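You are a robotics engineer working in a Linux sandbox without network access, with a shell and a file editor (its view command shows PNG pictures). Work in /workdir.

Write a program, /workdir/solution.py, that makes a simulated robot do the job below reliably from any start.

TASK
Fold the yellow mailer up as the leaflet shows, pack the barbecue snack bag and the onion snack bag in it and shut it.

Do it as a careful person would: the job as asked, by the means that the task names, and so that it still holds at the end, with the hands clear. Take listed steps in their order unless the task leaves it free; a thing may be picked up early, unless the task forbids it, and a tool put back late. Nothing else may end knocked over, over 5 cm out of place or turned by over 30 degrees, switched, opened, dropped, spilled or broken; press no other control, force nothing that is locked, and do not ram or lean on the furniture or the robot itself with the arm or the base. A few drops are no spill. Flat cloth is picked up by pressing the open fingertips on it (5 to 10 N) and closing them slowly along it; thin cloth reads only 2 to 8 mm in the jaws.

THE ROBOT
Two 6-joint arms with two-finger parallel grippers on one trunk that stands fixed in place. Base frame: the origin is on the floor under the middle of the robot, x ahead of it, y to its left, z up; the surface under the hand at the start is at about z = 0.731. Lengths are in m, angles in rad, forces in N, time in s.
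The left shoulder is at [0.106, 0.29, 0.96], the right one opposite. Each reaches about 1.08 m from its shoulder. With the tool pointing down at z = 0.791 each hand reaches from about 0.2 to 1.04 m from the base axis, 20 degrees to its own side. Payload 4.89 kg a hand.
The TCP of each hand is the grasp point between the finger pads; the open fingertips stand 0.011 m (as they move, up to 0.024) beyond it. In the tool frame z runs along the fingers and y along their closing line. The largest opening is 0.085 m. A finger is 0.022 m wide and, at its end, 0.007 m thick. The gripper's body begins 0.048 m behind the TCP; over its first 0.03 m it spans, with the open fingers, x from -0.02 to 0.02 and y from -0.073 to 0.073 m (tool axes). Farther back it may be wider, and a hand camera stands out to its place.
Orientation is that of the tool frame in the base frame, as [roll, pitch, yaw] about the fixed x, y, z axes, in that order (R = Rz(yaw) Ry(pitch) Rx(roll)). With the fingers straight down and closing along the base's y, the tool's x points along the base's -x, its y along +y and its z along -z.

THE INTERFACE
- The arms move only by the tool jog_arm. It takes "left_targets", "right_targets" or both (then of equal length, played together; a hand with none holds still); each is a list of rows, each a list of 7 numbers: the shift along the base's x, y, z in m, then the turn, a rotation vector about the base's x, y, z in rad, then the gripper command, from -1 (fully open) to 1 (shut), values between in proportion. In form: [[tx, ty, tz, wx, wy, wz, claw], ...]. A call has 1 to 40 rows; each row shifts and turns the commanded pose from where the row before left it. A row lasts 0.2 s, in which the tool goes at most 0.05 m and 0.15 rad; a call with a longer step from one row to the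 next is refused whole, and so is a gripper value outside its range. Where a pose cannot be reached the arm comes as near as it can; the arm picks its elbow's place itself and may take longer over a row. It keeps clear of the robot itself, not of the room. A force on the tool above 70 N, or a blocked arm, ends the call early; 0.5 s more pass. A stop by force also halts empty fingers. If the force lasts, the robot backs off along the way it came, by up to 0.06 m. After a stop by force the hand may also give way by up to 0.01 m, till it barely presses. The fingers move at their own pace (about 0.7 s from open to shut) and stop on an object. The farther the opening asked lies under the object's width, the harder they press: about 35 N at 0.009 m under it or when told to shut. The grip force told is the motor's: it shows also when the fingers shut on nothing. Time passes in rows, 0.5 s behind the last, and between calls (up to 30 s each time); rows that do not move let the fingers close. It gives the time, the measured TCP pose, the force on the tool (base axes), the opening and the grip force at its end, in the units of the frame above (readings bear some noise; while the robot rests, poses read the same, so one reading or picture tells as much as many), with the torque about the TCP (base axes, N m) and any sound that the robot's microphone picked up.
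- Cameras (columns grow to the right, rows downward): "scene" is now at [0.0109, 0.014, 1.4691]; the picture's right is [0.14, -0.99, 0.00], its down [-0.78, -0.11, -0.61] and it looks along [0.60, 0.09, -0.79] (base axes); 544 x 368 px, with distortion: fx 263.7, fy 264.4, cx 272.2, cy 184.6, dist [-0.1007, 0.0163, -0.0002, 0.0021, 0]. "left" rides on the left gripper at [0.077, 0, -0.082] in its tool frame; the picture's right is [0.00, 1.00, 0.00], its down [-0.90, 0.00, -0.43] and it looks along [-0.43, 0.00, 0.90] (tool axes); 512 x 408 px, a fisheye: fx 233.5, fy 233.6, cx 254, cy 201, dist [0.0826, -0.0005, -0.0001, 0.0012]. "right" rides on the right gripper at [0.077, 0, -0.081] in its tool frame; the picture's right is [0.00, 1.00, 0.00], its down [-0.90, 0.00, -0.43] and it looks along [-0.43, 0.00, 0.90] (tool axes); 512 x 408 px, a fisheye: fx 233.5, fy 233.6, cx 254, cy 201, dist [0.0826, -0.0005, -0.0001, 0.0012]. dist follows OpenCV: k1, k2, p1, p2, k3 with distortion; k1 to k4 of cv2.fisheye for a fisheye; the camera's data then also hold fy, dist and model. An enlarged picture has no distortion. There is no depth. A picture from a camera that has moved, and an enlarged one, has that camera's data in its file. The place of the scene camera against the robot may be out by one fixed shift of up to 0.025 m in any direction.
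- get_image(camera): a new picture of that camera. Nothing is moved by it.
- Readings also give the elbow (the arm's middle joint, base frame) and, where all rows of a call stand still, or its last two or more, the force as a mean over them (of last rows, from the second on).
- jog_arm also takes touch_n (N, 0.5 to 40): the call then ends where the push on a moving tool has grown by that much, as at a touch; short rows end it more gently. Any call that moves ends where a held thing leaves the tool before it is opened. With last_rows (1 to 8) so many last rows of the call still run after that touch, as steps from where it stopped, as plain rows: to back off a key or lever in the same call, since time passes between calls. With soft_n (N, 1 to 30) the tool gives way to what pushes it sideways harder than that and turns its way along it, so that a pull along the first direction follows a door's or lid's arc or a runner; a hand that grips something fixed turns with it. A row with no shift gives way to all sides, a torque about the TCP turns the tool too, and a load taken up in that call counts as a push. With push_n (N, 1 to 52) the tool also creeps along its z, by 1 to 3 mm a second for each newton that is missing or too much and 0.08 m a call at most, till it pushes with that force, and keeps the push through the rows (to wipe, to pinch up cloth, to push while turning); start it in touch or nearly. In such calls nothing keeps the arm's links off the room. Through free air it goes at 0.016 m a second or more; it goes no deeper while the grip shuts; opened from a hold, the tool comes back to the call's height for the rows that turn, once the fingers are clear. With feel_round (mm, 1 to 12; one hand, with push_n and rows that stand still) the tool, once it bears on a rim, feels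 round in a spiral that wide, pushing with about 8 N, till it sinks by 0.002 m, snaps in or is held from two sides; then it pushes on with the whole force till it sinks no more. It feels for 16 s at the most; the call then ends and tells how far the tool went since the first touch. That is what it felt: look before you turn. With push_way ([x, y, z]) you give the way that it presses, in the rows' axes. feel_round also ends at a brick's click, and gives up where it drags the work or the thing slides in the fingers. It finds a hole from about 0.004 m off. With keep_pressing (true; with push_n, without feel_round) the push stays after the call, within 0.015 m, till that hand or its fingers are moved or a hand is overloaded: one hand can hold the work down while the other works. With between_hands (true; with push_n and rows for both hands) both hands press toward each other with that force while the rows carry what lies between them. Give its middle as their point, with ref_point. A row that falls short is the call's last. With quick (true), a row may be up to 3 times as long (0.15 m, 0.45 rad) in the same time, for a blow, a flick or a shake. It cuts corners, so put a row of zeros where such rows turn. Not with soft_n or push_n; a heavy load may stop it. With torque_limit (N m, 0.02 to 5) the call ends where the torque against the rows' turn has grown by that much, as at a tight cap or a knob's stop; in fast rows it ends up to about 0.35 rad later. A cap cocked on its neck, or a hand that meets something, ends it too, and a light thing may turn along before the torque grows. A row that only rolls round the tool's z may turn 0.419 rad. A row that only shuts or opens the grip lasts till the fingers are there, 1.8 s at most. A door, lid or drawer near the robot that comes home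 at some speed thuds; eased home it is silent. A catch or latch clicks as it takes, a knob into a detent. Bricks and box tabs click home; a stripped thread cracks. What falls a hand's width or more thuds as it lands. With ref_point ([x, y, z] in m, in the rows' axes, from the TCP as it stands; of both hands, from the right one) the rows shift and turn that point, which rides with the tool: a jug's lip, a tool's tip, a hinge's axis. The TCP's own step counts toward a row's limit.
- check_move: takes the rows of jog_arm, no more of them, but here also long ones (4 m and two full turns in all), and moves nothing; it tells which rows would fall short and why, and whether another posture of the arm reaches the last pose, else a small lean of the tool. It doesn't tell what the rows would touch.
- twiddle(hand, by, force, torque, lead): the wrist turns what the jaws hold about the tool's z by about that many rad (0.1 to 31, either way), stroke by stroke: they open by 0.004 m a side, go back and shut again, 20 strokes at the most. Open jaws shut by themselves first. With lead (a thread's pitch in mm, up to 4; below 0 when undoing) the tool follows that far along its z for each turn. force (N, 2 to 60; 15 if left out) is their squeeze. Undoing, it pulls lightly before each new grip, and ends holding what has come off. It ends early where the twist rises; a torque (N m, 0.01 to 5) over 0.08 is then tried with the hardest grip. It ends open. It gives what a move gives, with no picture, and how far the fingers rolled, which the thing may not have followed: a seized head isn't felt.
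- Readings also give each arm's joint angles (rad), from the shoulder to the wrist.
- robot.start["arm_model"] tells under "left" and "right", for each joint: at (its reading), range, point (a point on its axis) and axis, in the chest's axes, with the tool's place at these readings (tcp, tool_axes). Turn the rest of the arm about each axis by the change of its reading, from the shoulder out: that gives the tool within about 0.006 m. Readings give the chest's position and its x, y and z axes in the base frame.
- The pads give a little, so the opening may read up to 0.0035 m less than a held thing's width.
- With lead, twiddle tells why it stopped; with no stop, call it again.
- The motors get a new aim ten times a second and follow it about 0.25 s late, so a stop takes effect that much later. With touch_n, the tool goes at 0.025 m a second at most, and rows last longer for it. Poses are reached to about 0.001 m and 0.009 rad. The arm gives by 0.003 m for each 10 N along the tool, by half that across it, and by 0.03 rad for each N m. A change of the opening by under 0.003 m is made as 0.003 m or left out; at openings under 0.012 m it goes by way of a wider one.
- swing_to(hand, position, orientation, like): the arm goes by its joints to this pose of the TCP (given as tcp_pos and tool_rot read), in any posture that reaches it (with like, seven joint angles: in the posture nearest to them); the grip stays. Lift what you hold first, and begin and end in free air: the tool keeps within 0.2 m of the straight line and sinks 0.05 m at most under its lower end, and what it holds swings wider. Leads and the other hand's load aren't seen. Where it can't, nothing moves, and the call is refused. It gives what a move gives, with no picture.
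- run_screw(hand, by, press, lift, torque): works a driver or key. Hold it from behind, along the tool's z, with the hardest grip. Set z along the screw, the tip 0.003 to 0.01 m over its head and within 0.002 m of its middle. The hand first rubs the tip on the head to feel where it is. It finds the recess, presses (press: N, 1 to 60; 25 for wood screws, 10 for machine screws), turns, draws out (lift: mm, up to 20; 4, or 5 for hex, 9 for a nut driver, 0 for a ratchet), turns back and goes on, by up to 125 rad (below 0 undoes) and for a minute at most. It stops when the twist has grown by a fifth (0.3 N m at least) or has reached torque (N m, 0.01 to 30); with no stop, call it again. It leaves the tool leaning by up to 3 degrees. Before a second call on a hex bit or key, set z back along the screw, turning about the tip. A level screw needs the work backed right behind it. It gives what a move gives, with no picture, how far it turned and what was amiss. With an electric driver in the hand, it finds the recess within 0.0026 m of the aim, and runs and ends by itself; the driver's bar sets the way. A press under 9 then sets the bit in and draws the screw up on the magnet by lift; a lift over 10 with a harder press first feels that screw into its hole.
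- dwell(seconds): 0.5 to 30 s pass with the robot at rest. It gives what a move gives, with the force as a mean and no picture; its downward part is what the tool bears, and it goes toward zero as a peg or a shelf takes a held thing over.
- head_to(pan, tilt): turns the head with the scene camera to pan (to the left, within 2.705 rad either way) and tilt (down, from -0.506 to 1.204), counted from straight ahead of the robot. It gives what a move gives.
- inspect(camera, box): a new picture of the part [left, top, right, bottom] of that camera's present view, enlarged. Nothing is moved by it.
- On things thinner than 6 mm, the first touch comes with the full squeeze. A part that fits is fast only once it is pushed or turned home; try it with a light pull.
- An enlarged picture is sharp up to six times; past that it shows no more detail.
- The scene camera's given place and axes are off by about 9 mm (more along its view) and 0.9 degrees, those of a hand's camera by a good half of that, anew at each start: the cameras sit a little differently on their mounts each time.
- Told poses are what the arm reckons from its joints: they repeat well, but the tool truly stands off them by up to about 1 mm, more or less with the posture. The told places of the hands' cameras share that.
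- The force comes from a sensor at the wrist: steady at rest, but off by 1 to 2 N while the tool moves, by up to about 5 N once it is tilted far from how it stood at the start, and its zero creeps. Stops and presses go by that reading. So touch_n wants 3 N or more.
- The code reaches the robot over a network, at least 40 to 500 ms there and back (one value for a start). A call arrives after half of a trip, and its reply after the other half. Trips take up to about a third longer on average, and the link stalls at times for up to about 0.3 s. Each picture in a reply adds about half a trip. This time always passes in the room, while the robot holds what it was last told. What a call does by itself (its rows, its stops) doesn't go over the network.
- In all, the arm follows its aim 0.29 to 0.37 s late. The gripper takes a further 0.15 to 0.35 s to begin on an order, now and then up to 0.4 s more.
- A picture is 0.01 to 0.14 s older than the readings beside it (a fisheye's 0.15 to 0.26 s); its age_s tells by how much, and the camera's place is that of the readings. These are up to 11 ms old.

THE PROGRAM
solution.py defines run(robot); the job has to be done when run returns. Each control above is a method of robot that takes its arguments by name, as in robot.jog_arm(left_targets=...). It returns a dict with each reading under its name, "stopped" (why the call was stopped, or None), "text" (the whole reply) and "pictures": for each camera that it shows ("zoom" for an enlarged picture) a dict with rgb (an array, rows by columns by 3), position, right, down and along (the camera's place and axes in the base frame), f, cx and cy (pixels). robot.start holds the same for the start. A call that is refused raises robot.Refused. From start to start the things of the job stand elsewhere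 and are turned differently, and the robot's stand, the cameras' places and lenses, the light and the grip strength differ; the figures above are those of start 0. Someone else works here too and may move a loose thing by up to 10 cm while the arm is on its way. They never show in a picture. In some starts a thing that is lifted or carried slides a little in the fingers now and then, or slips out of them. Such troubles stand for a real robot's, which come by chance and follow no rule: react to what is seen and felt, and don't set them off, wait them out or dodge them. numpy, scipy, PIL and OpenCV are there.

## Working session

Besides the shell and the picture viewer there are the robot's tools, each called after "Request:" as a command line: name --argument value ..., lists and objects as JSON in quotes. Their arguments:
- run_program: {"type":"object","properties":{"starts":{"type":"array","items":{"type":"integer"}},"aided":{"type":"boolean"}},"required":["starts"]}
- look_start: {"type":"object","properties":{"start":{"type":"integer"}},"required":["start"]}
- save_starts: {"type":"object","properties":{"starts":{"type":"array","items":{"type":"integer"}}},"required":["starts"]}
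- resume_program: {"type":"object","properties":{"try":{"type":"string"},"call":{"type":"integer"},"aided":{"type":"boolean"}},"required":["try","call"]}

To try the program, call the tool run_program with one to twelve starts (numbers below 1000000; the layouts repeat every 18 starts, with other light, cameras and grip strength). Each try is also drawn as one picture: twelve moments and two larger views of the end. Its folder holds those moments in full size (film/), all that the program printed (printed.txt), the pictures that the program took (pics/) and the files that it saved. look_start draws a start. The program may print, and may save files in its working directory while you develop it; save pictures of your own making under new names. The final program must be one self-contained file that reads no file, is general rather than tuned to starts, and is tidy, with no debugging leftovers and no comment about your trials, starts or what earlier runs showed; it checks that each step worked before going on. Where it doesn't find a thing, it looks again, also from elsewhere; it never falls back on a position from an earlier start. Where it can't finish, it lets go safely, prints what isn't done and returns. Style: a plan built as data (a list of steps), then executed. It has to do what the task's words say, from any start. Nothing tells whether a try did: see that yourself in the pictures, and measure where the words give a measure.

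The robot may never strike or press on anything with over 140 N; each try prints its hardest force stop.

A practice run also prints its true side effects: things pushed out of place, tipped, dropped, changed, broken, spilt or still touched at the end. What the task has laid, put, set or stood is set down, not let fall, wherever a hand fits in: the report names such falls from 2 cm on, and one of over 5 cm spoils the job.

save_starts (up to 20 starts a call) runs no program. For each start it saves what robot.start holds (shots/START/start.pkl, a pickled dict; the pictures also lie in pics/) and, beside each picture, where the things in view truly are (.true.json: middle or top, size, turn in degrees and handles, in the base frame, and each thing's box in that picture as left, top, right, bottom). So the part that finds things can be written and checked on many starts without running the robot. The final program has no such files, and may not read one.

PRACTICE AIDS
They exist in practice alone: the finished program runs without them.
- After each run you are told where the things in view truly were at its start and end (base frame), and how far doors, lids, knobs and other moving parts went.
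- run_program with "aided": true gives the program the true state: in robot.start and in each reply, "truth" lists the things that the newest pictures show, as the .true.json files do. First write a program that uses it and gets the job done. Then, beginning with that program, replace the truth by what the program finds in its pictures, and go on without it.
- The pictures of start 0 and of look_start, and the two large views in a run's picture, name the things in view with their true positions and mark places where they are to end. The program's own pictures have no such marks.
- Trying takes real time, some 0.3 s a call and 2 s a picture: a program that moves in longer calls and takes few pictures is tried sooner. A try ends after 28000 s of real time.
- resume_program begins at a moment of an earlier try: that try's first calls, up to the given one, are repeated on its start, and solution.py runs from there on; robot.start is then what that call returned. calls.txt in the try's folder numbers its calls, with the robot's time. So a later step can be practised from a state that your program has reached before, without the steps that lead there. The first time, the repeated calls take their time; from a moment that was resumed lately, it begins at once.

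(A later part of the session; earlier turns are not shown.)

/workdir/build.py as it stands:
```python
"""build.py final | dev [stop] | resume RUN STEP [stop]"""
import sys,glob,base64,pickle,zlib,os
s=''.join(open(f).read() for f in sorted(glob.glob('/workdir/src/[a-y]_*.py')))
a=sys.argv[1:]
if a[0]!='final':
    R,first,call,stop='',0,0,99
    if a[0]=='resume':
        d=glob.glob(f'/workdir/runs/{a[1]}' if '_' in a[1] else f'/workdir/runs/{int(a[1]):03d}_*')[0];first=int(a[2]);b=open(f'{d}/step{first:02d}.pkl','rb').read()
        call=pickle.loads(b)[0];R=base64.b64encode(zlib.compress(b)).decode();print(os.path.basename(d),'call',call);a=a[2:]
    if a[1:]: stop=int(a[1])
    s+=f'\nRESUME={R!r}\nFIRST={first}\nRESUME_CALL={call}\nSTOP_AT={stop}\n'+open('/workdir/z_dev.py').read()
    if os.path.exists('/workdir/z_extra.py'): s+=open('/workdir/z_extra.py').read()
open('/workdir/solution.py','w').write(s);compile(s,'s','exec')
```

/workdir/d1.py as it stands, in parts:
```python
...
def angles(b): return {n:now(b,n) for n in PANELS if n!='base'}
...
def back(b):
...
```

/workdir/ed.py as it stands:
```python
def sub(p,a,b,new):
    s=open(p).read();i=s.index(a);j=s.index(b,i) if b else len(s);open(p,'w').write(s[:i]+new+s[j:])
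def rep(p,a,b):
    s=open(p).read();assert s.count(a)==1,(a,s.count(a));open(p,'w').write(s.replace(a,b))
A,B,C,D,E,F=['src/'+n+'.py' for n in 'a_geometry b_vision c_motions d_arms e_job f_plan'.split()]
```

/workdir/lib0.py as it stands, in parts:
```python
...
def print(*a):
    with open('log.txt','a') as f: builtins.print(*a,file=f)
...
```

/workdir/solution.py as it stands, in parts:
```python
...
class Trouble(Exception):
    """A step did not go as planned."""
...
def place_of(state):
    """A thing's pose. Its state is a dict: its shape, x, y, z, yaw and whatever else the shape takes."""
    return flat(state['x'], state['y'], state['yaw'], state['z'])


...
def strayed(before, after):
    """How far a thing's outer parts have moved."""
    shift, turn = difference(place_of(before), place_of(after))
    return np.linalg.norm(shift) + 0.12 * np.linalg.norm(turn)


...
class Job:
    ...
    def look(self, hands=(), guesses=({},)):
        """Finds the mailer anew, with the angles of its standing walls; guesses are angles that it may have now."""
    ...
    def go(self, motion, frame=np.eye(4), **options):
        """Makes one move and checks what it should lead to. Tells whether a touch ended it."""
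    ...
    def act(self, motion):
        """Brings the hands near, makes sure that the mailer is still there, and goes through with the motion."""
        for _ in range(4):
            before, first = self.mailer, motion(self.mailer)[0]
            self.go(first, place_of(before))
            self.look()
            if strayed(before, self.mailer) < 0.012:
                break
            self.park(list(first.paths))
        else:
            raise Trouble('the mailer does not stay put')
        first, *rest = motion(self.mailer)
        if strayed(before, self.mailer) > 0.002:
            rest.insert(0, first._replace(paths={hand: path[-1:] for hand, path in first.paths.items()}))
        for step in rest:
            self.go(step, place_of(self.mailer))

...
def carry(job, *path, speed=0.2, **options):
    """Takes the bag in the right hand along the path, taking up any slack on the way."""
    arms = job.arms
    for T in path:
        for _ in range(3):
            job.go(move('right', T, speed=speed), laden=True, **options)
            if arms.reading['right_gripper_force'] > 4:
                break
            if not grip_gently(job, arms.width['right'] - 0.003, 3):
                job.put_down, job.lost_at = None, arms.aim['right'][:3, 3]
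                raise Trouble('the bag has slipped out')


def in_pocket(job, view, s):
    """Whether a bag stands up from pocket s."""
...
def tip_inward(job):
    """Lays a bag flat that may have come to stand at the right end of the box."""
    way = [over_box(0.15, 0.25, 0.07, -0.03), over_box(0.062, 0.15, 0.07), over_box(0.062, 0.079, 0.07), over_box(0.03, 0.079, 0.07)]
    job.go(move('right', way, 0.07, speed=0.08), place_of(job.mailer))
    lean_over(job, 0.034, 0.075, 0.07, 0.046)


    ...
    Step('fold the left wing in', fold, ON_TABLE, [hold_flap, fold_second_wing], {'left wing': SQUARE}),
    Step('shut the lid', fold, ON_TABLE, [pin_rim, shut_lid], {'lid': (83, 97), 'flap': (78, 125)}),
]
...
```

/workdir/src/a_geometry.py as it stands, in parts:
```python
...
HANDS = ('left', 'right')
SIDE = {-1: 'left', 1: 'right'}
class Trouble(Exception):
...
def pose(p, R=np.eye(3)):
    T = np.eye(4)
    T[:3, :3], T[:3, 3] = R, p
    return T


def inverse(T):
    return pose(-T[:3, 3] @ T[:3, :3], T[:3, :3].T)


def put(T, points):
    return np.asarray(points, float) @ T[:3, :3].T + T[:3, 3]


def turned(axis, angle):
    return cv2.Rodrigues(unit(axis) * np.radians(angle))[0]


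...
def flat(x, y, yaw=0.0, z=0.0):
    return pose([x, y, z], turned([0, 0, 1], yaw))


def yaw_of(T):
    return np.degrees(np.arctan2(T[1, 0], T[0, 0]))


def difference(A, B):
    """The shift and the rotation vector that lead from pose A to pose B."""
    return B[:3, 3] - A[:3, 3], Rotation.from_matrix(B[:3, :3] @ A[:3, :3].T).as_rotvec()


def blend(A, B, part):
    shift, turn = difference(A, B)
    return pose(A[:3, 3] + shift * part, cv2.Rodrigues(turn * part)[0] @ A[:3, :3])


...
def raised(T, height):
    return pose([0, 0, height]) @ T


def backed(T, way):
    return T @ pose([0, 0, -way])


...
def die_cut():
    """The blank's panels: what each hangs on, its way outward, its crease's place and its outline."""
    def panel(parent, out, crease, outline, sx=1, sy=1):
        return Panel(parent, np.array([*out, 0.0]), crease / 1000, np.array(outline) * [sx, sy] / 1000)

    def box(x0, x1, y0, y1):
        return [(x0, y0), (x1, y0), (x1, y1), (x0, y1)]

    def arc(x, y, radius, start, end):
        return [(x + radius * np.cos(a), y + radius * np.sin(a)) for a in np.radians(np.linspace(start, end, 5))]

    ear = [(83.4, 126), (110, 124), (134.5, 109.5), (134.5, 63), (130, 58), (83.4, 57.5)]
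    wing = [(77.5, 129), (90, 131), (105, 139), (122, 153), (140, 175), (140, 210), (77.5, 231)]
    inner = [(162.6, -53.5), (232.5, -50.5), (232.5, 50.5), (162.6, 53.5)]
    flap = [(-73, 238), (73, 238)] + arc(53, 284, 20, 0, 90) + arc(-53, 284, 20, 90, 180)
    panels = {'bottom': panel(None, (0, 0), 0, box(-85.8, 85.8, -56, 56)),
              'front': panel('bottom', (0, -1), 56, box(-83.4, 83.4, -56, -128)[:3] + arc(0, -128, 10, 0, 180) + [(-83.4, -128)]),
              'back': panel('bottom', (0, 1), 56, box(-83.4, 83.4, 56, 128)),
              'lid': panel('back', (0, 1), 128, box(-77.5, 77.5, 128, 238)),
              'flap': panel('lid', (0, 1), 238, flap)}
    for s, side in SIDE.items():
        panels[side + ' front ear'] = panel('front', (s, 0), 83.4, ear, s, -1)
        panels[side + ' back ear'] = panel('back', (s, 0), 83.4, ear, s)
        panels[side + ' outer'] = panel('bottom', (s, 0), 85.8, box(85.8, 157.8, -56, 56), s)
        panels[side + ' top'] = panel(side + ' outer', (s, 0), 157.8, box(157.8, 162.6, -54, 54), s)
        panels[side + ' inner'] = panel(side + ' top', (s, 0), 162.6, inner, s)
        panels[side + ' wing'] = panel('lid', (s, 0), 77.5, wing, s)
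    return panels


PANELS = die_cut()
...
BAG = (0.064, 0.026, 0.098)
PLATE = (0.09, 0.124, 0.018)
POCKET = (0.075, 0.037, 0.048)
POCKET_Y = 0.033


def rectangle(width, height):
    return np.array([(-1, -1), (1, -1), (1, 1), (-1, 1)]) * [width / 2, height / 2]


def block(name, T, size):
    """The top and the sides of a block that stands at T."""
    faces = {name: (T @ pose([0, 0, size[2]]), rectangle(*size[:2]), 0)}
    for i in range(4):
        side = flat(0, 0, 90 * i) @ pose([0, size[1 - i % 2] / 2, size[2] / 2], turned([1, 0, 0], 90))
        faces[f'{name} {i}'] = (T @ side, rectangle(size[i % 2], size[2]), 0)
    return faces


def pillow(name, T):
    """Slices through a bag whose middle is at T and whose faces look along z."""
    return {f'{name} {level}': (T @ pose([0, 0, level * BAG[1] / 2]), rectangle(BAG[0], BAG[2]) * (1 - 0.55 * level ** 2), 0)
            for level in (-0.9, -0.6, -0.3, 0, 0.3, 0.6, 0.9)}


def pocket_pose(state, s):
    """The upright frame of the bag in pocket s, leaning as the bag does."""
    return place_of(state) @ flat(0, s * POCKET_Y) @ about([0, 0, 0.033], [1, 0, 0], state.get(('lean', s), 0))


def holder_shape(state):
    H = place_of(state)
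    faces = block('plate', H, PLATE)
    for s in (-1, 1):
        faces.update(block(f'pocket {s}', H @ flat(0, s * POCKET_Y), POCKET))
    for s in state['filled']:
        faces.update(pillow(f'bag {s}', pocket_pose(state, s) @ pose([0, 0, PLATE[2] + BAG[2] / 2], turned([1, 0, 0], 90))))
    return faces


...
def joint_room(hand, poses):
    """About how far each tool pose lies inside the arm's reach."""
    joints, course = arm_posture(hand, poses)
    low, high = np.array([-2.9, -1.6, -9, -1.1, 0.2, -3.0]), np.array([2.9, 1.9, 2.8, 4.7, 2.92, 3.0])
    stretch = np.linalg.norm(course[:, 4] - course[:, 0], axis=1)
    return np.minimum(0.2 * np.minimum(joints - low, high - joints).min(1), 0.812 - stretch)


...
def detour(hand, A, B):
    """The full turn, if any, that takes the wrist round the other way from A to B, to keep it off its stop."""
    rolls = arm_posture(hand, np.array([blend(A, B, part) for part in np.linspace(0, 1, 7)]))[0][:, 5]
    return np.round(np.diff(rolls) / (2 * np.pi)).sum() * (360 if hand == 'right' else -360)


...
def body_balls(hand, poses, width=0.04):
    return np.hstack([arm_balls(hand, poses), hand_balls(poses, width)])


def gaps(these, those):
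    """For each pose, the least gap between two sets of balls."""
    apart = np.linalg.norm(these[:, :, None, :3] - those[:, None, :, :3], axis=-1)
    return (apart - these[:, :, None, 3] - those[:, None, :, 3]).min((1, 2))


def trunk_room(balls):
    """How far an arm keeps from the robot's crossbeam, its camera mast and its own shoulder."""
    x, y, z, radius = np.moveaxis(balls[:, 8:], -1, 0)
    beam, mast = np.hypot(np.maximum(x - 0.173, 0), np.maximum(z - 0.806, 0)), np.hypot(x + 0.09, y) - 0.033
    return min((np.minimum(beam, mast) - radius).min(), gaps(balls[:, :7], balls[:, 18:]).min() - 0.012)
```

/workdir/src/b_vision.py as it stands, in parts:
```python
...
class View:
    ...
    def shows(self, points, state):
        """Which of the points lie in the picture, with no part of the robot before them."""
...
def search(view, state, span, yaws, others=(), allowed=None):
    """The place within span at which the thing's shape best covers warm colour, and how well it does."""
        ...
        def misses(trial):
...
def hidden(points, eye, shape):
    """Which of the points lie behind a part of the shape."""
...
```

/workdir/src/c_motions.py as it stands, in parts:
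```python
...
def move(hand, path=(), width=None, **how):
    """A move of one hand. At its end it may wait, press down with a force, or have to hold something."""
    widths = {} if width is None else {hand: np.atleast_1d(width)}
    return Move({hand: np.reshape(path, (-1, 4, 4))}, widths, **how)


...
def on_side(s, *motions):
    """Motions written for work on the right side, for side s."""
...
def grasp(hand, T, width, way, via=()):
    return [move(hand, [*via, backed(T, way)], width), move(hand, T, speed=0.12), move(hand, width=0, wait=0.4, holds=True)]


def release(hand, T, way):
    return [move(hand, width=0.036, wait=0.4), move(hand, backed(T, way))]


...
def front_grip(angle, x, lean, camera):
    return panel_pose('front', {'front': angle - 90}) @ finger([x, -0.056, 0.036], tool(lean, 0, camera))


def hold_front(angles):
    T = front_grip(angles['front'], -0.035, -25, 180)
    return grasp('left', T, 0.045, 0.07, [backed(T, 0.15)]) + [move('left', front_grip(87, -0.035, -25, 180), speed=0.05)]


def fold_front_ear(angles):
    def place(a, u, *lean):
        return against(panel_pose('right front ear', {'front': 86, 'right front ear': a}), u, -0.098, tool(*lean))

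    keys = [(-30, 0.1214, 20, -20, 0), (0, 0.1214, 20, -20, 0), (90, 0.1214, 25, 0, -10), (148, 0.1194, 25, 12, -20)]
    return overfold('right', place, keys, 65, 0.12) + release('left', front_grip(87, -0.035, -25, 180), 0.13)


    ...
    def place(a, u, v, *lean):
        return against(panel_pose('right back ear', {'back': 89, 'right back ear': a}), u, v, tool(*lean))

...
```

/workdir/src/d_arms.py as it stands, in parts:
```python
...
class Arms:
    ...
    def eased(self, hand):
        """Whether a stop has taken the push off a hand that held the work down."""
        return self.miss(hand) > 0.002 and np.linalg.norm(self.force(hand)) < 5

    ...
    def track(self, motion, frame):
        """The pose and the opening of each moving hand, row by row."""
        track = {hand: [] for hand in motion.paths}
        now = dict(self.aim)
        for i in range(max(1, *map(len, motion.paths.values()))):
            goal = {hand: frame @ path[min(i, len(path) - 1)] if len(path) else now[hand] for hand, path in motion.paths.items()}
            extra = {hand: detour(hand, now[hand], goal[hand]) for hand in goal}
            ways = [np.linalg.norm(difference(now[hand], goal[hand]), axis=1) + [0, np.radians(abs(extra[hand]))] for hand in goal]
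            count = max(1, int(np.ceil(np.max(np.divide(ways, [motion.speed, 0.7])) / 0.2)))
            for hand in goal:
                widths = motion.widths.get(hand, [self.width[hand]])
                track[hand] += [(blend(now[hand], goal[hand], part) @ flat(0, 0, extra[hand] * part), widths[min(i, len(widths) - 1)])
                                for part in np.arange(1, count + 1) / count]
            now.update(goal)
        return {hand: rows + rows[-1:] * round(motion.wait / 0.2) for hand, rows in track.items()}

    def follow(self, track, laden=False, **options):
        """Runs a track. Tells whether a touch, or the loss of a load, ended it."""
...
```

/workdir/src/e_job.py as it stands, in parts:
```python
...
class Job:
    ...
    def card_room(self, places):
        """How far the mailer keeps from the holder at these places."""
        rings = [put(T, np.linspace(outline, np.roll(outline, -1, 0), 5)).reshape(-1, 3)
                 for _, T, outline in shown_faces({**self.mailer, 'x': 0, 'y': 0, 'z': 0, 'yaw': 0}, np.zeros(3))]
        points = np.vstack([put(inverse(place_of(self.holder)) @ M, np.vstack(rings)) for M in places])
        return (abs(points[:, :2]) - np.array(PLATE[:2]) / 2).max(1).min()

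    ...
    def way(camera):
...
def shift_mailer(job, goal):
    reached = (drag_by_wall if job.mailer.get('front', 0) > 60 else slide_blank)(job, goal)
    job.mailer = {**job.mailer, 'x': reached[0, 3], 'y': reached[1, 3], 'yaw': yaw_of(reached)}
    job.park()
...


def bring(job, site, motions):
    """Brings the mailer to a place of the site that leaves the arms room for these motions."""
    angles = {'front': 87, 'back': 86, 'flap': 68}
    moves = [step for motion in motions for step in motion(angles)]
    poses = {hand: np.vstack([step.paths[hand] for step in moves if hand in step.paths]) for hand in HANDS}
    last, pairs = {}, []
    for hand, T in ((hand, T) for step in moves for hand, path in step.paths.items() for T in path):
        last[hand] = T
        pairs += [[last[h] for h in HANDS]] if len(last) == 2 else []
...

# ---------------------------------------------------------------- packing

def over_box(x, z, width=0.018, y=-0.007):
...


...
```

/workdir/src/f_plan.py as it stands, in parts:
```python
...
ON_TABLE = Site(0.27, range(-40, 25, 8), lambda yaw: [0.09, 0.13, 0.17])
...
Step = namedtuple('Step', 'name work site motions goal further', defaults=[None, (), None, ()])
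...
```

```bash
cd /workdir && for d in runs/072_* runs/065_* runs/07[01]_*; do awk -v d=$d '/## step/{s=$3} /look/{for(i=1;i<=NF;i++) if($i=="moved" && $(i+1)>9 && s>1) printf "%s:%s(%s,%s) ", s,$(i+1),$4,i-5} END{print d}' $d/log.txt; done; cat src/b_vision.py
```

```text
10:10.0(mailer,2) runs/072_start36
runs/072_start42
runs/072_start44
runs/072_start49
runs/072_start50
runs/072_start53
runs/072_start55
runs/072_start58
runs/065_start113
runs/065_start117
runs/065_start28
runs/065_start33
runs/065_start34
runs/065_start38
runs/071_start34
# ---------------------------------------------------------------- pictures

def mount_keys(camera):
    return [(camera, i) for i in range(6)]


def sample(image, pixels):
    """The image's values at these pixels."""
    at = pixels.reshape(-1, 2).astype(np.float32)
    padded = np.resize(at, (-(-len(at) // 1024), 1024, 2))
    values = cv2.remap(image, padded, None, cv2.INTER_LINEAR, borderMode=cv2.BORDER_REPLICATE)
    return values.reshape(-1, *image.shape[2:])[:len(at)].reshape(pixels.shape[:-1] + image.shape[2:])


def plane_grid(T, x0, x1, y0, y1, step):
    """Points of the plane z = 0 of the frame T: x along the columns, y along the rows."""
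    x, y = np.meshgrid(np.arange(x0, x1, step), np.arange(y0, y1, step))
    return put(T, np.stack([x, y, 0 * x], -1))


def warmth(rgb):
    """Red over blue: low on the grey table, in light or shade, and high on card, wood and snacks."""
    return np.log((rgb[..., 0] + 6) / (rgb[..., 2] + 6))


class View:
    """A picture, its camera, the parts of the robot that may hide things in it, and the table's frame."""

    def __init__(self, camera, picture, balls, table=None):
        self.camera, self.data, self.balls, self.table = camera, picture, balls, table
        self.rgb = np.asarray(picture['rgb'], np.float32)
        self.told = pose(picture['position'], np.column_stack([picture[k] for k in ('right', 'down', 'along')]))
        self.grey = np.median(warmth(self.rgb))

    def place(self, state):
        """The camera's pose, put right by what is known of its mount."""
        error = np.array([state.get(key, 0.0) for key in mount_keys(self.camera)])
        return self.told @ pose(error[:3], cv2.Rodrigues(np.radians(error[3:]))[0])

    def pixels(self, points, state):
        x, y, z = np.moveaxis(put(inverse(self.place(state)), points), -1, 0)
        data, k = self.data, self.data.get('dist')
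        if data.get('model') == 'fisheye':
            r = np.hypot(x, y) + 1e-12
            a = np.arctan2(r, z)
            scale = a * np.polyval([*k[3::-1], 1], a * a) / r
            x, y = x * scale, y * scale
        else:
            x, y = x / np.maximum(z, 0.01), y / np.maximum(z, 0.01)
            if k is not None:
                r2 = x * x + y * y
                scale = np.polyval([k[4], k[1], k[0], 1], np.minimum(r2, 2.5))
                x, y = (x * scale + 2 * k[2] * x * y + k[3] * (r2 + 2 * x * x),
                        y * scale + k[2] * (r2 + 2 * y * y) + 2 * k[3] * x * y)
        return np.stack([data['cx'] + data['f'] * x - 0.5, data['cy'] + data.get('fy', data['f']) * y - 0.5], -1)

    def shows(self, points, state):
        """Which of the points lie in the picture, with no part of the robot before them."""
        eye = self.place(state)
        rays = points - eye[:3, 3]
        far, rays = np.linalg.norm(rays, axis=-1), unit(rays)
        at = self.pixels(points, state)
        shown = (at > 3).all(-1) & (at < np.array(self.rgb.shape[1::-1]) - 4).all(-1) & (rays @ eye[:3, 2] > 0.55)
        for ball in self.balls:
            middle = ball[:3] - eye[:3, 3]
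            if np.linalg.norm(middle) > ball[3] + 0.02:
                along = np.clip(rays @ middle, 0, far)
                shown &= middle @ middle - 2 * along * (rays @ middle) + along ** 2 > ball[3] ** 2
        return shown

    def colours(self, points, state):
        return sample(self.rgb, self.pixels(points, state))

    def table_warmth(self, state):
        """The warmth of the bits of table that the picture shows beside the thing."""
        grid = plane_grid(self.table, -0.4, 0.5, 0.04, 0.42, 0.01)
        return warmth(self.colours(grid, state))[self.shows(grid, state) & ~self.covers(grid, state)]

    def overhangs(self, points, state):
        """Which of the points are seen against the floor before the table."""
        if self.table is None:
            return np.zeros(len(points), bool)
        eye, points = (put(inverse(self.table), p) for p in (self.place(state)[:3, 3], points))
        return (points[:, 2] < eye[2]) & (points[:, 1] * eye[2] < eye[1] * points[:, 2])

    def warm(self, rgb, state):
        """From 0 for the table's colour to 1 for the thing's."""
        return np.clip((warmth(rgb) - self.grey) / state['contrast'] * 2 - 0.5, 0, 1)

    def covers(self, points, state):
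        """Which of the points have the thing in their line of sight."""
        faces = [self.pixels(put(T, outline), state) for _, T, outline in shown_faces(state, self.place(state)[:3, 3])]
        mask = cv2.dilate(filled(self.rgb.shape[:2], faces), np.ones((5, 5)))
        return sample(mask, self.pixels(points, state)) > 0

    def scale(self, point, state):
        """Pixels to the metre at that point."""
        return self.data['f'] / np.linalg.norm(point - self.place(state)[:3, 3], axis=-1)


# ---------------------------------------------------------------- finding things

def shown_faces(state, eye):
    """For each part of a thing: its name, its pose and the outline of its face toward the eye."""
    for name, (T, outline, thickness) in state['shape'](state).items():
        face = thickness if (eye - T[:3, 3]) @ T[:3, 2] > 0 else 0.0
        yield name, T, np.c_[outline, np.full(len(outline), face)]


def filled(shape, polygons):
    mask = np.zeros(shape, np.uint8)
    for polygon in polygons:
        cv2.fillPoly(mask, [np.round(np.clip(polygon, -9999, 9999) * 16).astype(np.int32)], 1, shift=4)
    return mask


def search(view, state, span, yaws, others=(), allowed=None):
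    """The place within span at which the thing's shape best covers warm colour, and how well it does."""
    step = 0.004
    eye, middle = view.place(state)[:3, 3], place_of(state)[:3, 3]
    shadows = {}
    for yaw in yaws:
        corners = [put(T, outline) - eye for _, T, outline in shown_faces({**state, 'yaw': yaw}, eye)]
        shadows[yaw] = [(eye + rays * (middle[2] - eye[2]) / rays[:, 2:] - middle)[:, :2] / step for rays in corners]
    half, span = min(150, 8 + int(max(abs(np.vstack(s)).max() for s in shadows.values()))), int(span / step)
    grid = plane_grid(pose(middle), *np.array([-span - half, span + half + 0.5] * 2) * step, step)
    shown = view.shows(grid, state)
    for other in others:
        shown &= ~view.covers(grid, other)
    warm = ((2 * view.warm(view.colours(grid, state), state) - 1) * shown).astype(np.float32)
    places = grid[half:-half, half:-half]
    mask = None if allowed is None else allowed(places).astype(np.uint8)
    found = []
    for yaw in yaws:
        shape = filled((2 * half + 1,) * 2, [shadow + half for shadow in shadows[yaw]])
        pattern = (2.0 * shape - cv2.dilate(shape, np.ones((11, 11)))).astype(np.float32)
        _, score, _, at = cv2.minMaxLoc(cv2.matchTemplate(warm, pattern, cv2.TM_CCORR), mask)
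        found.append((score / abs(pattern).sum(), yaw, *places[at[::-1]][:2]))
    score, yaw, x, y = max(found)
    return {**state, 'x': x, 'y': y, 'yaw': yaw}, score


def outline_marks(view, state):
    """Points on a thing's silhouette: their parts, their places on these, their pixels and normals."""
    names, spots, points, ahead, polygons = [], [], [], [], []
    for name, T, outline in shown_faces(state, view.place(state)[:3, 3]):
        ring = []
        for a, b in zip(outline, np.roll(outline, -1, 0)):
            n = int(np.linalg.norm(b - a) / 0.005) + 1
            along = a + (b - a) * (np.arange(n)[:, None] + 0.5) / n
            ring += [a, *along]
            names += [name] * n
            spots.append(along)
            points.append(put(T, along))
            ahead.append(put(T, along + unit(b - a) * 0.001))
        polygons.append(view.pixels(put(T, ring), state))
    spots, points, ahead = np.vstack(spots), np.vstack(points), np.vstack(ahead)
    at = view.pixels(points, state)
    normals = unit((view.pixels(ahead, state) - at)[:, ::-1] * [1, -1])
    mask = filled(view.rgb.shape[:2], polygons).astype(np.float32)
    aside = normals[:, None] * np.array([2, 3.5, 5])[:, None]
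    plus, minus = (sample(mask, at[:, None] + s * aside).mean(1) for s in (1, -1))
    keep = (abs(plus - minus) > 0.9) & view.shows(points, state) & ~view.overhangs(points, state)
    normals *= np.sign(minus - plus)[:, None]
    return np.array(names)[keep], spots[keep], at[keep], normals[keep], view.scale(points[keep], state)


def warm_edges(view, at, normals, reach, state):
    """How many pixels out from each mark the warm colour ends (nan where it does not)."""
    steps = np.arange(-np.ceil(reach.max()) - 4, np.ceil(reach.max()) + 4.1, 0.5)
    lines = at[:, None] + steps[:, None] * normals[:, None]
    beside = (normals[:, ::-1] * [1, -1])[:, None]
    rgb = np.mean([sample(view.rgb, lines + k * beside) for k in (-1, 0, 1)], 0)
    drop = cv2.filter2D(view.warm(rgb, state), -1, np.array([[1.0] * 6 + [0] * 3 + [-1.0] * 6]) / 6)
    best = np.argmax(drop * (1 - 0.4 * (steps / reach[:, None]) ** 2) * (abs(steps) <= reach[:, None]), 1)
    rows = np.arange(len(at))
    excess = rgb[..., 0] - np.exp(view.grey) * rgb[..., 2]
    slope = np.maximum(-np.gradient(excess, axis=1), 0) ** 2 * (abs(steps - steps[best][:, None]) <= 2.5)
    return np.where(drop[rows, best] > 0.4, slope @ steps / (slope.sum(1) + 1e-9), np.nan)


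def solve(misses, state, start, spreads):
    """One robust Gauss-Newton step on the keys of spreads, which hold them near their values in start."""
    keys, spread = list(spreads), np.array(list(spreads.values()), float)
    miss = misses(state)
    slopes = np.column_stack([(misses({**state, k: state.get(k, 0.0) + 1e-3 * spreads[k]}) - miss) / 1e-3 for k in keys])
    strayed = np.array([state.get(k, 0.0) - start.get(k, 0.0) for k in keys]) / spread
    step = np.zeros(len(keys))
    for _ in range(4):
        weighted = slopes.T / (1 + (miss + slopes @ step) ** 2)
        step = -np.linalg.solve(weighted @ slopes + np.eye(len(keys)), weighted @ miss + strayed)
    return {**state, **{k: state.get(k, 0.0) + d for k, d in zip(keys, step * spread)}}


def fit(views, state, spreads, reaches=(0.02, 0.014, 0.009, 0.006, 0.004, 0.003)):
    """Fits the keys of spreads to the thing's edges; also tells, mark by mark, whether they fit."""
    start = state
    for reach in reaches:
        seen, fits = [], []
        for view in views:
            parts, spots, at, normals, scale = outline_marks(view, state)
            if len(at):
                offsets = warm_edges(view, at, normals, np.maximum(reach * scale, 2.5), state)
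                ok = np.isfinite(offsets)
                seen.append((view, parts[ok], spots[ok], (at + offsets[:, None] * normals)[ok],
                             (normals / np.maximum(0.2 * reach * scale, 0.5)[:, None])[ok]))
                fits += list(abs(np.nan_to_num(offsets, nan=99)) < np.maximum(0.0025 * scale, 1.2))

        def misses(trial):
            shape = trial['shape'](trial)
            out = [np.zeros(0)]
            for view, parts, spots, edges, normals in seen:
                points = np.zeros_like(spots)
                for name in set(parts):
                    points[parts == name] = put(shape[name][0], spots[parts == name])
                out.append(((view.pixels(points, trial) - edges) * normals).sum(1))
            return np.concatenate(out)

        state = solve(misses, state, start, spreads)
    return state, np.array(fits, bool)


def hidden(points, eye, shape):
    """Which of the points lie behind a part of the shape."""
    behind = np.zeros(len(points), bool)
    for T, outline, _ in shape.values():
        start, ends = put(inverse(T), eye), put(inverse(T), points)
        crossings = (start + (ends - start) * start[2] / (start[2] - ends[:, 2:] + 1e-12))[:, :2]
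        inside = ((crossings > outline.min(0)) & (crossings < outline.max(0))).all(1)
        behind |= inside & (ends[:, 2] * np.sign(start[2]) < -0.004)
    return behind


def edge_strength(view, state, shape, name):
    """For the points in sight on a panel's cut edges: from 0 on plain colour to 1 on a sharp line."""
    rim, cut = panel_rim(name)
    points = put(shape[name][0], rim)
    at = view.pixels(points, state)
    along = unit(np.roll(at, -1, 0) - np.roll(at, 1, 0))
    lines = at[:, None] + np.arange(-2, 2.1)[:, None] * (along[:, ::-1] * [1, -1])[:, None]
    light = np.log(np.array([sample(view.rgb, lines + k * along[:, None]) for k in (-2, 0, 2)]) + 20)
    sharp = np.ptp(light.mean(0), axis=1).max(1) - np.ptp(light.mean(2), axis=0).max(1)
    return np.clip(sharp / 0.15, 0, 1)[cut & view.shows(points, state) & ~hidden(points, view.place(state)[:3, 3], shape)]


def misfits(view, state):
    """How many marks on a thing's silhouette have no edge near them."""
    _, _, at, normals, scale = outline_marks(view, state)
    return np.isnan(warm_edges(view, at, normals, np.maximum(0.004 * scale, 2.5), state)).sum() if len(at) else 0


def crease_angle(views, state, name):
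    """The angle at which the silhouette, and the cut edges of a panel and its riders, best match the pictures."""
    # The lid stops at the rim, and there it hides all its cut edges.
    angles, edged = (np.arange(-24, 91, 3), []) if name == 'lid' else (np.arange(-24, 121, 3), riders(name))

    def match(trial):
        shape = mailer_shape(trial)
        return sum(sum((edge_strength(view, state, shape, panel) - 0.5).sum() for panel in edged)
                   - 0.6 * misfits(view, trial) for view in views)

    matches = np.array([match({**state, name: angle}) for angle in angles])
    weights = np.exp((matches - matches.max()) / 6) * (abs(angles - angles[matches.argmax()]) < 10)
    return fit(views, {**state, name: np.average(angles, weights=weights)}, {name: 2}, (0.012, 0.006, 0.003))[0][name]


def find_table(view, state, near=None):
    """The table's frame, from the step in brightness at its front edge."""
    def steps(frame, y0, y1, pitch):
        ys, xs = np.arange(y0, y1, pitch), np.arange(-0.42, 0.42, 0.01)
        grid = put(frame, np.stack(np.meshgrid(xs, ys, 0), -1)[:, :, 0])
        shown = view.shows(grid, state) & ~view.covers(grid, state)
        light, paired = np.log(view.colours(grid, state)[..., 2] + 30), shown[2:] & shown[:-2]
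        rise = np.clip(light[2:] - light[:-2], -0.3, 0.3) * paired
        return ys[1:-1], rise.sum(1) / np.maximum(paired.sum(1), 25)

    if near is None:
        frames, band = [place_of({**state, 'yaw': yaw}) for yaw in np.arange(-130, -50, 0.5)], (-0.4, 0, 0.004)
    else:
        frames, band = [near @ flat(0, 0, turn) for turn in np.arange(-3, 3, 0.1)], (-0.07, 0.07, 0.002)
    frame = max(frames, key=lambda frame: (np.maximum(steps(frame, *band)[1], 0) ** 3).sum())
    ys, rise = steps(frame, *band)
    # The top's front face gives two steps; the edge is the inner one.
    peaks = (rise > 0.3 * rise.max()) & (rise >= np.roll(rise, 1)) & (abs(ys - ys[rise.argmax()]) < 0.025)
    if rise.max() < 0.08:
        raise Trouble("the table's edge is not to be seen")
    return frame @ flat(0, ys[peaks].max())

awk: fatal: cannot open file `runs/070_start117/log.txt' for reading: No such file or directory
```

```bash
cd /workdir && python3 - <<'E'
exec(open('/workdir/ed.py').read())
sub(E,'''        for _ in range(4):
            before, first = self.mailer''','''        first, *rest = motion(self.mailer)''','''        before = self.mailer
        self.go(motion(before)[0], place_of(before))
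        self.look()
        if strayed(before, self.mailer) > 0.012:
            raise Trouble('the mailer has moved')
''')
rep(F,"'lid': (83, 97)","'lid': (80, 97)")
rep(E,'''            job.lost_at = None
            return tip_inward(job)
''','''            job.lost_at = None
            with suppress(Trouble):
                tip_inward(job)
            return
''')
E
python3 build.py final; awk 'length>120{print FILENAME":"FNR": "length}' src/*.py | wc -l;  awk 'length>120{print substr(FILENAME,5,1) FNR":"$0}' src/*.py; python3 - <<'E'
import re,ast,collections
s=open('/workdir/solution.py').read()
c=collections.Counter(re.findall(r'[A-Za-z_]\w*',s))
t=ast.parse(s)
names=set()
for n in ast.walk(t):
    if isinstance(n,(ast.FunctionDef,ast.ClassDef)): names.add(n.name)
    if isinstance(n,ast.Name) and isinstance(n.ctx,ast.Store): names.add(n.id)
    if isinstance(n,ast.alias): names.add(n.asname or n.name)
print([n for n in names if c[n]<2])
E
```

```text
33
a111:              'front': panel('bottom', (0, -1), 56, box(-83.4, 83.4, -56, -128)[:3] + arc(0, -128, 10, 0, 180) + [(-83.4, -128)]),
a150:    creased = [abs(rim @ panel.out[:2] - panel.crease) < 0.004 for other, panel in PANELS.items() if name in (other, panel.parent)]
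a189:    return {f'{name} {level}': (T @ pose([0, 0, level * BAG[1] / 2]), rectangle(BAG[0], BAG[2]) * (1 - 0.55 * level ** 2), 0)
a204:        faces.update(pillow(f'bag {s}', pocket_pose(state, s) @ pose([0, 0, PLATE[2] + BAG[2] / 2], turned([1, 0, 0], 90))))
a329:    return np.hstack([np.linspace(course[:, i], course[:, i + 1], n, endpoint=False, axis=1) for i, n in enumerate(counts)])
b186:    slopes = np.column_stack([(misses({**state, k: state.get(k, 0.0) + 1e-3 * spreads[k]}) - miss) / 1e-3 for k in keys])
b243:    return np.clip(sharp / 0.15, 0, 1)[cut & view.shows(points, state) & ~hidden(points, view.place(state)[:3, 3], shape)]
c23:        angles = {re.sub('left|right', lambda side: other[side[0]], name): angles[name] for name in PANELS if name in angles}
c36:    return [move(hand, [*via, backed(T, way)], width), move(hand, T, speed=0.12), move(hand, width=0, wait=0.4, holds=True)]
c88:    return [move('left', [raised(outside, 0.14), raised(outside, 0.05)], 0), move('left', [outside, inside], speed=0.07),
c101:    return grasp('left', T, 0.045, 0.07, [backed(T, 0.15)]) + [move('left', front_grip(87, -0.035, -25, 180), speed=0.05)]
c176:    keys = [(-25, 0.1235, 0.19, 20, 5), (0, 0.1235, 0.19, 20, 3), (90, 0.1235, 0.19, 20, -12), (156, 0.1215, 0.19, 15, -24)]
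c225:            move('left', leading, speed=0.05), move('left', [on_lid(*row) for row in opening], opening[:, 3], speed=0.05),
d13:        return pose(self.reading[hand + '_tcp_pos'], Rotation.from_euler('xyz', self.reading[hand + '_tool_rot']).as_matrix())
d51:            goal = {hand: frame @ path[min(i, len(path) - 1)] if len(path) else now[hand] for hand, path in motion.paths.items()}
d53:            ways = [np.linalg.norm(difference(now[hand], goal[hand]), axis=1) + [0, np.radians(abs(extra[hand]))] for hand in goal]
d57:                track[hand] += [(blend(now[hand], goal[hand], part) @ flat(0, 0, extra[hand] * part), widths[min(i, len(widths) - 1)])
d77:                track = {**{hand: [(self.aim[hand], self.width[hand])] * length for hand in HANDS if self.eased(hand)}, **track}
d84:                track = {hand: rows[:done] + self.way_back(hand, rows[done:] or rows[-1:]) for hand, rows in track.items()}
d102:            self.follow(self.track(move(hand, raised(self.aim[hand], -min(missing / 2800, 0.0025)), wait=0.4), np.eye(4)))
e58:                guesses = [search(wide, guess, span, guess['yaw'] + np.array(turns), others, self.on_table)[0] for guess in guesses]
e84:        views = self.look(HANDS, [{name: part * np.mean(span) for name, span in goal.items()} for part in (1, 0, 0.3, 0.6)])
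e94:        return max((search(view, {**self.mailer, **thing, 'x': x, 'y': y}, 0.19, range(0, 180, 10), others, self.on_table)
e110:        """How far the arm keeps from the end of its reach, the robot, the holder, the table and the things at its back."""
e117:        return min(joint_room(hand, poses).min(), trunk_room(balls), (beside - balls[..., 3]).min(), (ledges - arm[..., 3]).min())
e122:        return min(0.05, self.room(hand, np.array([*way, *raised(way[[0, -1]], 0.15)]))) - 0.002 * abs(rolls - rolls[0]).sum()
e343:    pairs = np.array([pair for i, pair in enumerate(pairs) if i % 5 == 0 or np.abs(np.subtract(pair, pairs[i - 1])[:, :3, 3]).max() > 0.04])
e348:        return min(least, gaps(*(body_balls(hand, M @ pairs[:, i])[:, :31] for i, hand in enumerate(HANDS))).min() - 0.005)
e353:        on_site = min(site.yaws) - 4 < yaw_of(now) < max(site.yaws) + 4 and min(depths) - 0.006 < now[1, 3] < max(depths) + 0.006
e357:        places = [flat(holder - gap, y, yaw) for gap in np.arange(site.gap, 0.55, 0.03) for yaw in site.yaws for y in site.depths(yaw)]
e379:        inside = plane_grid(pocket_pose(job.holder, s) @ pose([0, 0, 0], turned([1, 0, 0], 90)), -0.024, 0.025, 0.06, 0.095, 0.002)
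e512:    way = [over_box(0.15, 0.25, 0.07, -0.03), over_box(0.062, 0.15, 0.07), over_box(0.062, 0.079, 0.07), over_box(0.03, 0.079, 0.07)]
f37:    return Step(f'roll the {SIDE[s]} side wall in and lock it', fold_and_lock, ON_TABLE, on_side(s, hold_lid, roll_side), goal)
['run']
```

```bash
cd /workdir && python3 - <<'EOF'
exec(open('/workdir/ed.py').read())
rep(A,"""    panels = {'bottom'""","""    front = box(-83.4, 83.4, -56, -128)[:3] + arc(0, -128, 10, 0, 180) + [(-83.4, -128)]
    panels = {'bottom'""")
rep(A,"56, box(-83.4, 83.4, -56, -128)[:3] + arc(0, -128, 10, 0, 180) + [(-83.4, -128)]),","56, front),")
rep(A,"< 0.004 for other, panel in PANELS.items()","< 0.004\n               for other, panel in PANELS.items()")
rep(A,"""    return {f'{name} {level}': (T @ pose([0, 0, level * BAG[1] / 2]), rectangle(BAG[0], BAG[2]) * (1""","""    outline = rectangle(BAG[0], BAG[2])
    return {f'{name} {level}': (T @ pose([0, 0, level * BAG[1] / 2]), outline * (1""")
rep(A,"""    for s in state['filled']:
        faces.update(pillow(f'bag {s}', pocket_pose(state, s) @ pose([0, 0, PLATE[2] + BAG[2] / 2], turned([1, 0, 0], 90))))
""","""    for s in state['filled']:
        faces.update(pillow(f'bag {s}', pocket_pose(state, s) @ raised(UPRIGHT, PLATE[2] + BAG[2] / 2)))
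""")
rep(A,"POCKET_Y = 0.033\n","POCKET_Y = 0.033\nUPRIGHT = pose([0, 0, 0], turned([1, 0, 0], 90))\n")
rep(A,"pose([0, size[1 - i % 2] / 2, size[2] / 2], turned([1, 0, 0], 90))","pose([0, size[1 - i % 2] / 2, size[2] / 2]) @ UPRIGHT")
rep(A,"endpoint=False, axis=1) for i, n in","endpoint=False, axis=1)\n                      for i, n in")
rep(B,"""    slopes = np.column_stack([(misses({**state, k: state.get(k, 0.0) + 1e-3 * spreads[k]}) - miss) / 1e-3 for k in keys])
""","""    nudged = [{**state, k: state.get(k, 0.0) + 1e-3 * spreads[k]} for k in keys]
    slopes = np.column_stack([(misses(trial) - miss) / 1e-3 for trial in nudged])
""")
rep(B,"    strayed = np.array(","    drift = np.array(");rep(B,"weighted @ miss + strayed","weighted @ miss + drift")
rep(B,"""    return np.clip(sharp / 0.15, 0, 1)[cut & view.shows(points, state) & ~hidden(points, view.place(state)[:3, 3], shape)]
""","""    in_sight = view.shows(points, state) & ~hidden(points, view.place(state)[:3, 3], shape)
    return np.clip(sharp / 0.15, 0, 1)[cut & in_sight]
""")
rep(C,"angles[name] for name in PANELS if","angles[name]\n                  for name in PANELS if")
rep(C,"move(hand, T, speed=0.12), move(hand, width=0,","move(hand, T, speed=0.12),\n            move(hand, width=0,")
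rep(C,"raised(outside, 0.05)], 0), move('left'","raised(outside, 0.05)], 0),\n            move('left'")
rep(C,"""    T = front_grip(angles['front'], -0.035, -25, 180)
    return grasp('left', T, 0.045, 0.07, [backed(T, 0.15)]) + [move('left', front_grip(87, -0.035, -25, 180), speed=0.05)]
""","""    T = front_grip(angles['front'], -0.035, -25, 180)
    return grasp('left', T, 0.045, 0.07, [backed(T, 0.15)]) + [move('left', FRONT_HOLD, speed=0.05)]
""")
rep(C,"def hold_front(angles):","FRONT_HOLD = front_grip(87, -0.035, -25, 180)\n\n\ndef hold_front(angles):")
rep(C,"release('left', front_grip(87, -0.035, -25, 180), 0.13)","release('left', FRONT_HOLD, 0.13)")
rep(C,"(0, 0.1235, 0.19, 20, 3), (90,","(0, 0.1235, 0.19, 20, 3),\n            (90,")
rep(C,"move('left', leading, speed=0.05), move(","move('left', leading, speed=0.05),\n            move(")
rep(D,"""        return pose(self.reading[hand + '_tcp_pos'], Rotation.from_euler('xyz', self.reading[hand + '_tool_rot']).as_matrix())
""","""        R = Rotation.from_euler('xyz', self.reading[hand + '_tool_rot']).as_matrix()
        return pose(self.reading[hand + '_tcp_pos'], R)
""")
sub(D,"            goal = {hand: frame @ path","            now.update(goal)","""            goal = {hand: frame @ path[min(i, len(path) - 1)] if len(path) else now[hand]
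                    for hand, path in motion.paths.items()}
            extra = {hand: detour(hand, now[hand], goal[hand]) for hand in goal}
            ways = [np.linalg.norm(difference(now[hand], goal[hand]), axis=1) + [0, np.radians(abs(extra[hand]))]
                    for hand in goal]
            count = max(1, int(np.ceil(np.max(np.divide(ways, [motion.speed, 0.7])) / 0.2)))
            for hand in goal:
                width = motion.widths.get(hand, [self.width[hand]])[:i + 1][-1]
                track[hand] += [(blend(now[hand], goal[hand], part) @ flat(0, 0, extra[hand] * part), width)
                                for part in np.arange(1, count + 1) / count]
""")
rep(D,"""                track = {**{hand: [(self.aim[hand], self.width[hand])] * length for hand in HANDS if self.eased(hand)}, **track}
""","""                pinning = {hand: [(self.aim[hand], self.width[hand])] * length for hand in HANDS if self.eased(hand)}
                track = {**pinning, **track}
""")
rep(D,"rows[-1:]) for hand, rows in track.items()}\n            elif","rows[-1:])\n                         for hand, rows in track.items()}\n            elif")
rep(D,"""            self.follow(self.track(move(hand, raised(self.aim[hand], -min(missing / 2800, 0.0025)), wait=0.4), np.eye(4)))
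""","""            sunk = raised(self.aim[hand], -min(missing / 2800, 0.0025))
            self.follow(self.track(move(hand, sunk, wait=0.4), np.eye(4)))
""")
rep(E,"self.on_table)[0] for guess in guesses]","self.on_table)[0]\n                           for guess in guesses]")
rep(E,"""        views = self.look(HANDS, [{name: part * np.mean(span) for name, span in goal.items()} for part in (1, 0, 0.3, 0.6)])
""","""        guesses = [{name: part * np.mean(span) for name, span in goal.items()} for part in (1, 0, 0.3, 0.6)]
        views = self.look(HANDS, guesses)
""")
rep(E,"""        return max((search(view, {**self.mailer, **thing, 'x': x, 'y': y}, 0.19, range(0, 180, 10), others, self.on_table)
                    for view in views for x, y, _ in places), key=itemgetter(1))[0]
""","""        guesses = [{**self.mailer, **thing, 'x': x, 'y': y} for x, y, _ in places]
        return max((search(view, guess, 0.19, range(0, 180, 10), others, self.on_table)
                    for view, guess in product(views, guesses)), key=itemgetter(1))[0]
""")
rep(E,"the holder, the table and the things at its back.","the holder, the table and what is on it.")
rep(E,"""        return min(joint_room(hand, poses).min(), trunk_room(balls), (beside - balls[..., 3]).min(), (ledges""","""        return min(joint_room(hand, poses).min(), trunk_room(balls),
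                   (beside - balls[..., 3]).min(), (ledges""")
rep(E,"""        return min(0.05, self.room(hand, np.array([*way, *raised(way[[0, -1]], 0.15)]))) - 0.002""","""        room = self.room(hand, np.array([*way, *raised(way[[0, -1]], 0.15)]))
        return min(0.05, room) - 0.002""")
sub(E,"def bring(job","# ---------------------------------------------------------------- packing",'''def room_for(job, motions):
    """A function that tells, for a pose of the mailer, how much room the arms have for these motions."""
    moves = [step for motion in motions for step in motion({'front': 87, 'back': 86, 'flap': 68})]
    poses = {hand: np.vstack([step.paths[hand] for step in moves if hand in step.paths]) for hand in HANDS}
    poses['left'] = np.vstack([poses['left'], [backed(front_grip(90, -0.03, 0, 0), way) for way in (0, 0.15)]])
    last, pairs = {}, []
    for hand, T in ((hand, T) for step in moves for hand, path in step.paths.items() for T in path):
        last[hand] = T
        pairs += [[last[h] for h in HANDS]] if len(last) == 2 else []
    pairs = np.array([pair for i, pair in enumerate(pairs)
                      if i % 5 == 0 or np.abs(np.subtract(pair, pairs[i - 1])[:, :3, 3]).max() > 0.04])

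    def room(M):
        apart = gaps(*(body_balls(hand, M @ pairs[:, i])[:, :31] for i, hand in enumerate(HANDS))).min()
        return min(0.05, apart - 0.005, 2 * job.card_room([M]), *(job.room(hand, M @ poses[hand]) for hand in HANDS))

    return room


def bring(job, site, motions):
    """Brings the mailer to a place of the site that leaves the arms room for these motions."""
    room = room_for(job, motions)
    for _ in range(7):
        now = inverse(job.table) @ place_of(job.mailer)
        depths = site.depths(yaw_of(now))
        on_site = (min(site.yaws) - 4 < yaw_of(now) < max(site.yaws) + 4
                   and min(depths) - 0.006 < now[1, 3] < max(depths) + 0.006)
        if on_site and room(job.table @ now) > 0.02:
            return
        holder = put(inverse(job.table), place_of(job.holder)[:3, 3])[0]
        places = [flat(holder - gap, y, yaw)
                  for gap in np.arange(site.gap, 0.55, 0.03) for yaw in site.yaws for y in site.depths(yaw)]
        goal = job.table @ max(places, key=lambda M: room(job.table @ M) - 0.01 * np.linalg.norm(M - now))
        if on_site and room(job.table @ now) > room(goal) - 0.006:
            return
        shift_mailer(job, goal)
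    raise Trouble('the mailer does not come to its place')


''')
rep(E,"pocket_pose(job.holder, s) @ pose([0, 0, 0], turned([1, 0, 0], 90))","pocket_pose(job.holder, s) @ UPRIGHT")
rep(E,"over_box(0.062, 0.15, 0.07), over_box(0.062, 0.079","over_box(0.062, 0.15, 0.07),\n           over_box(0.062, 0.079")
rep(F,"""    return Step(f'roll the {SIDE[s]} side wall in and lock it', fold_and_lock, ON_TABLE, on_side(s, hold_lid, roll_side), goal)
""","""    name = f'roll the {SIDE[s]} side wall in and lock it'
    return Step(name, fold_and_lock, ON_TABLE, on_side(s, hold_lid, roll_side), goal)
""")
EOF
python3 build.py final; awk 'length>120{print substr(FILENAME,5,1) FNR":"$0}' src/*.py; cat dry.sh; time ./dry.sh 2>&1 | tail -25 | cut -c1-200
```

```text
#!/bin/bash
export OMP_NUM_THREADS=1 OPENBLAS_NUM_THREADS=1
echo ${@:-$(seq 0 17) 21 27 113} | xargs -n 6 -P 2 sh -c 'python3 dry2.py "$@" > /tmp/dry_$1.txt 2>&1' _ ; cat /tmp/dry_*.txt | sed 's/ the / /g' | cut -c1-400; rm /tmp/dry_*.txt
0 630s [e0.39 m0.52,0.26] 5  
1 609s [e0.45 m0.58,0.19] 4  
2 599s [e0.51 m0.69,-0.05] 4  
3 622s [e0.54 m0.74,-0.02] 5  
4 624s [e0.50 m0.64,0.33] 5  
5 626s [e0.45 m0.58,0.21] 5  
12 602s [e0.50 m0.68,-0.01] 4  
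13 592s [e0.48 m0.65,0.03] 3  
14 643s [e0.37 m0.52,0.27] 6 right back ear:act2 r room 7 
15 602s [e0.43 m0.64,0.02] 4  
16 594s [e0.46 m0.62,0.06] 3  
17 626s [e0.37 m0.52,0.23] 5  
21 633s [e0.34 m0.58,0.17] 5  
27 607s [e0.54 m0.71,0.07] 4  
113 602s [e0.55 m0.69,0.13] 4  
6 609s [e0.53 m0.71,0.14] 4  
7 629s [e0.37 m0.51,0.19] 5  
8 655s [e0.53 m0.79,0.19] 7  
9 613s [e0.39 m0.58,0.20] 4  
10 633s [e0.46 m0.62,0.14] 5  
11 611s [e0.44 m0.59,0.27] 4  
real	1m17.688s
user	2m19.215s
sys	0m1.382s
```

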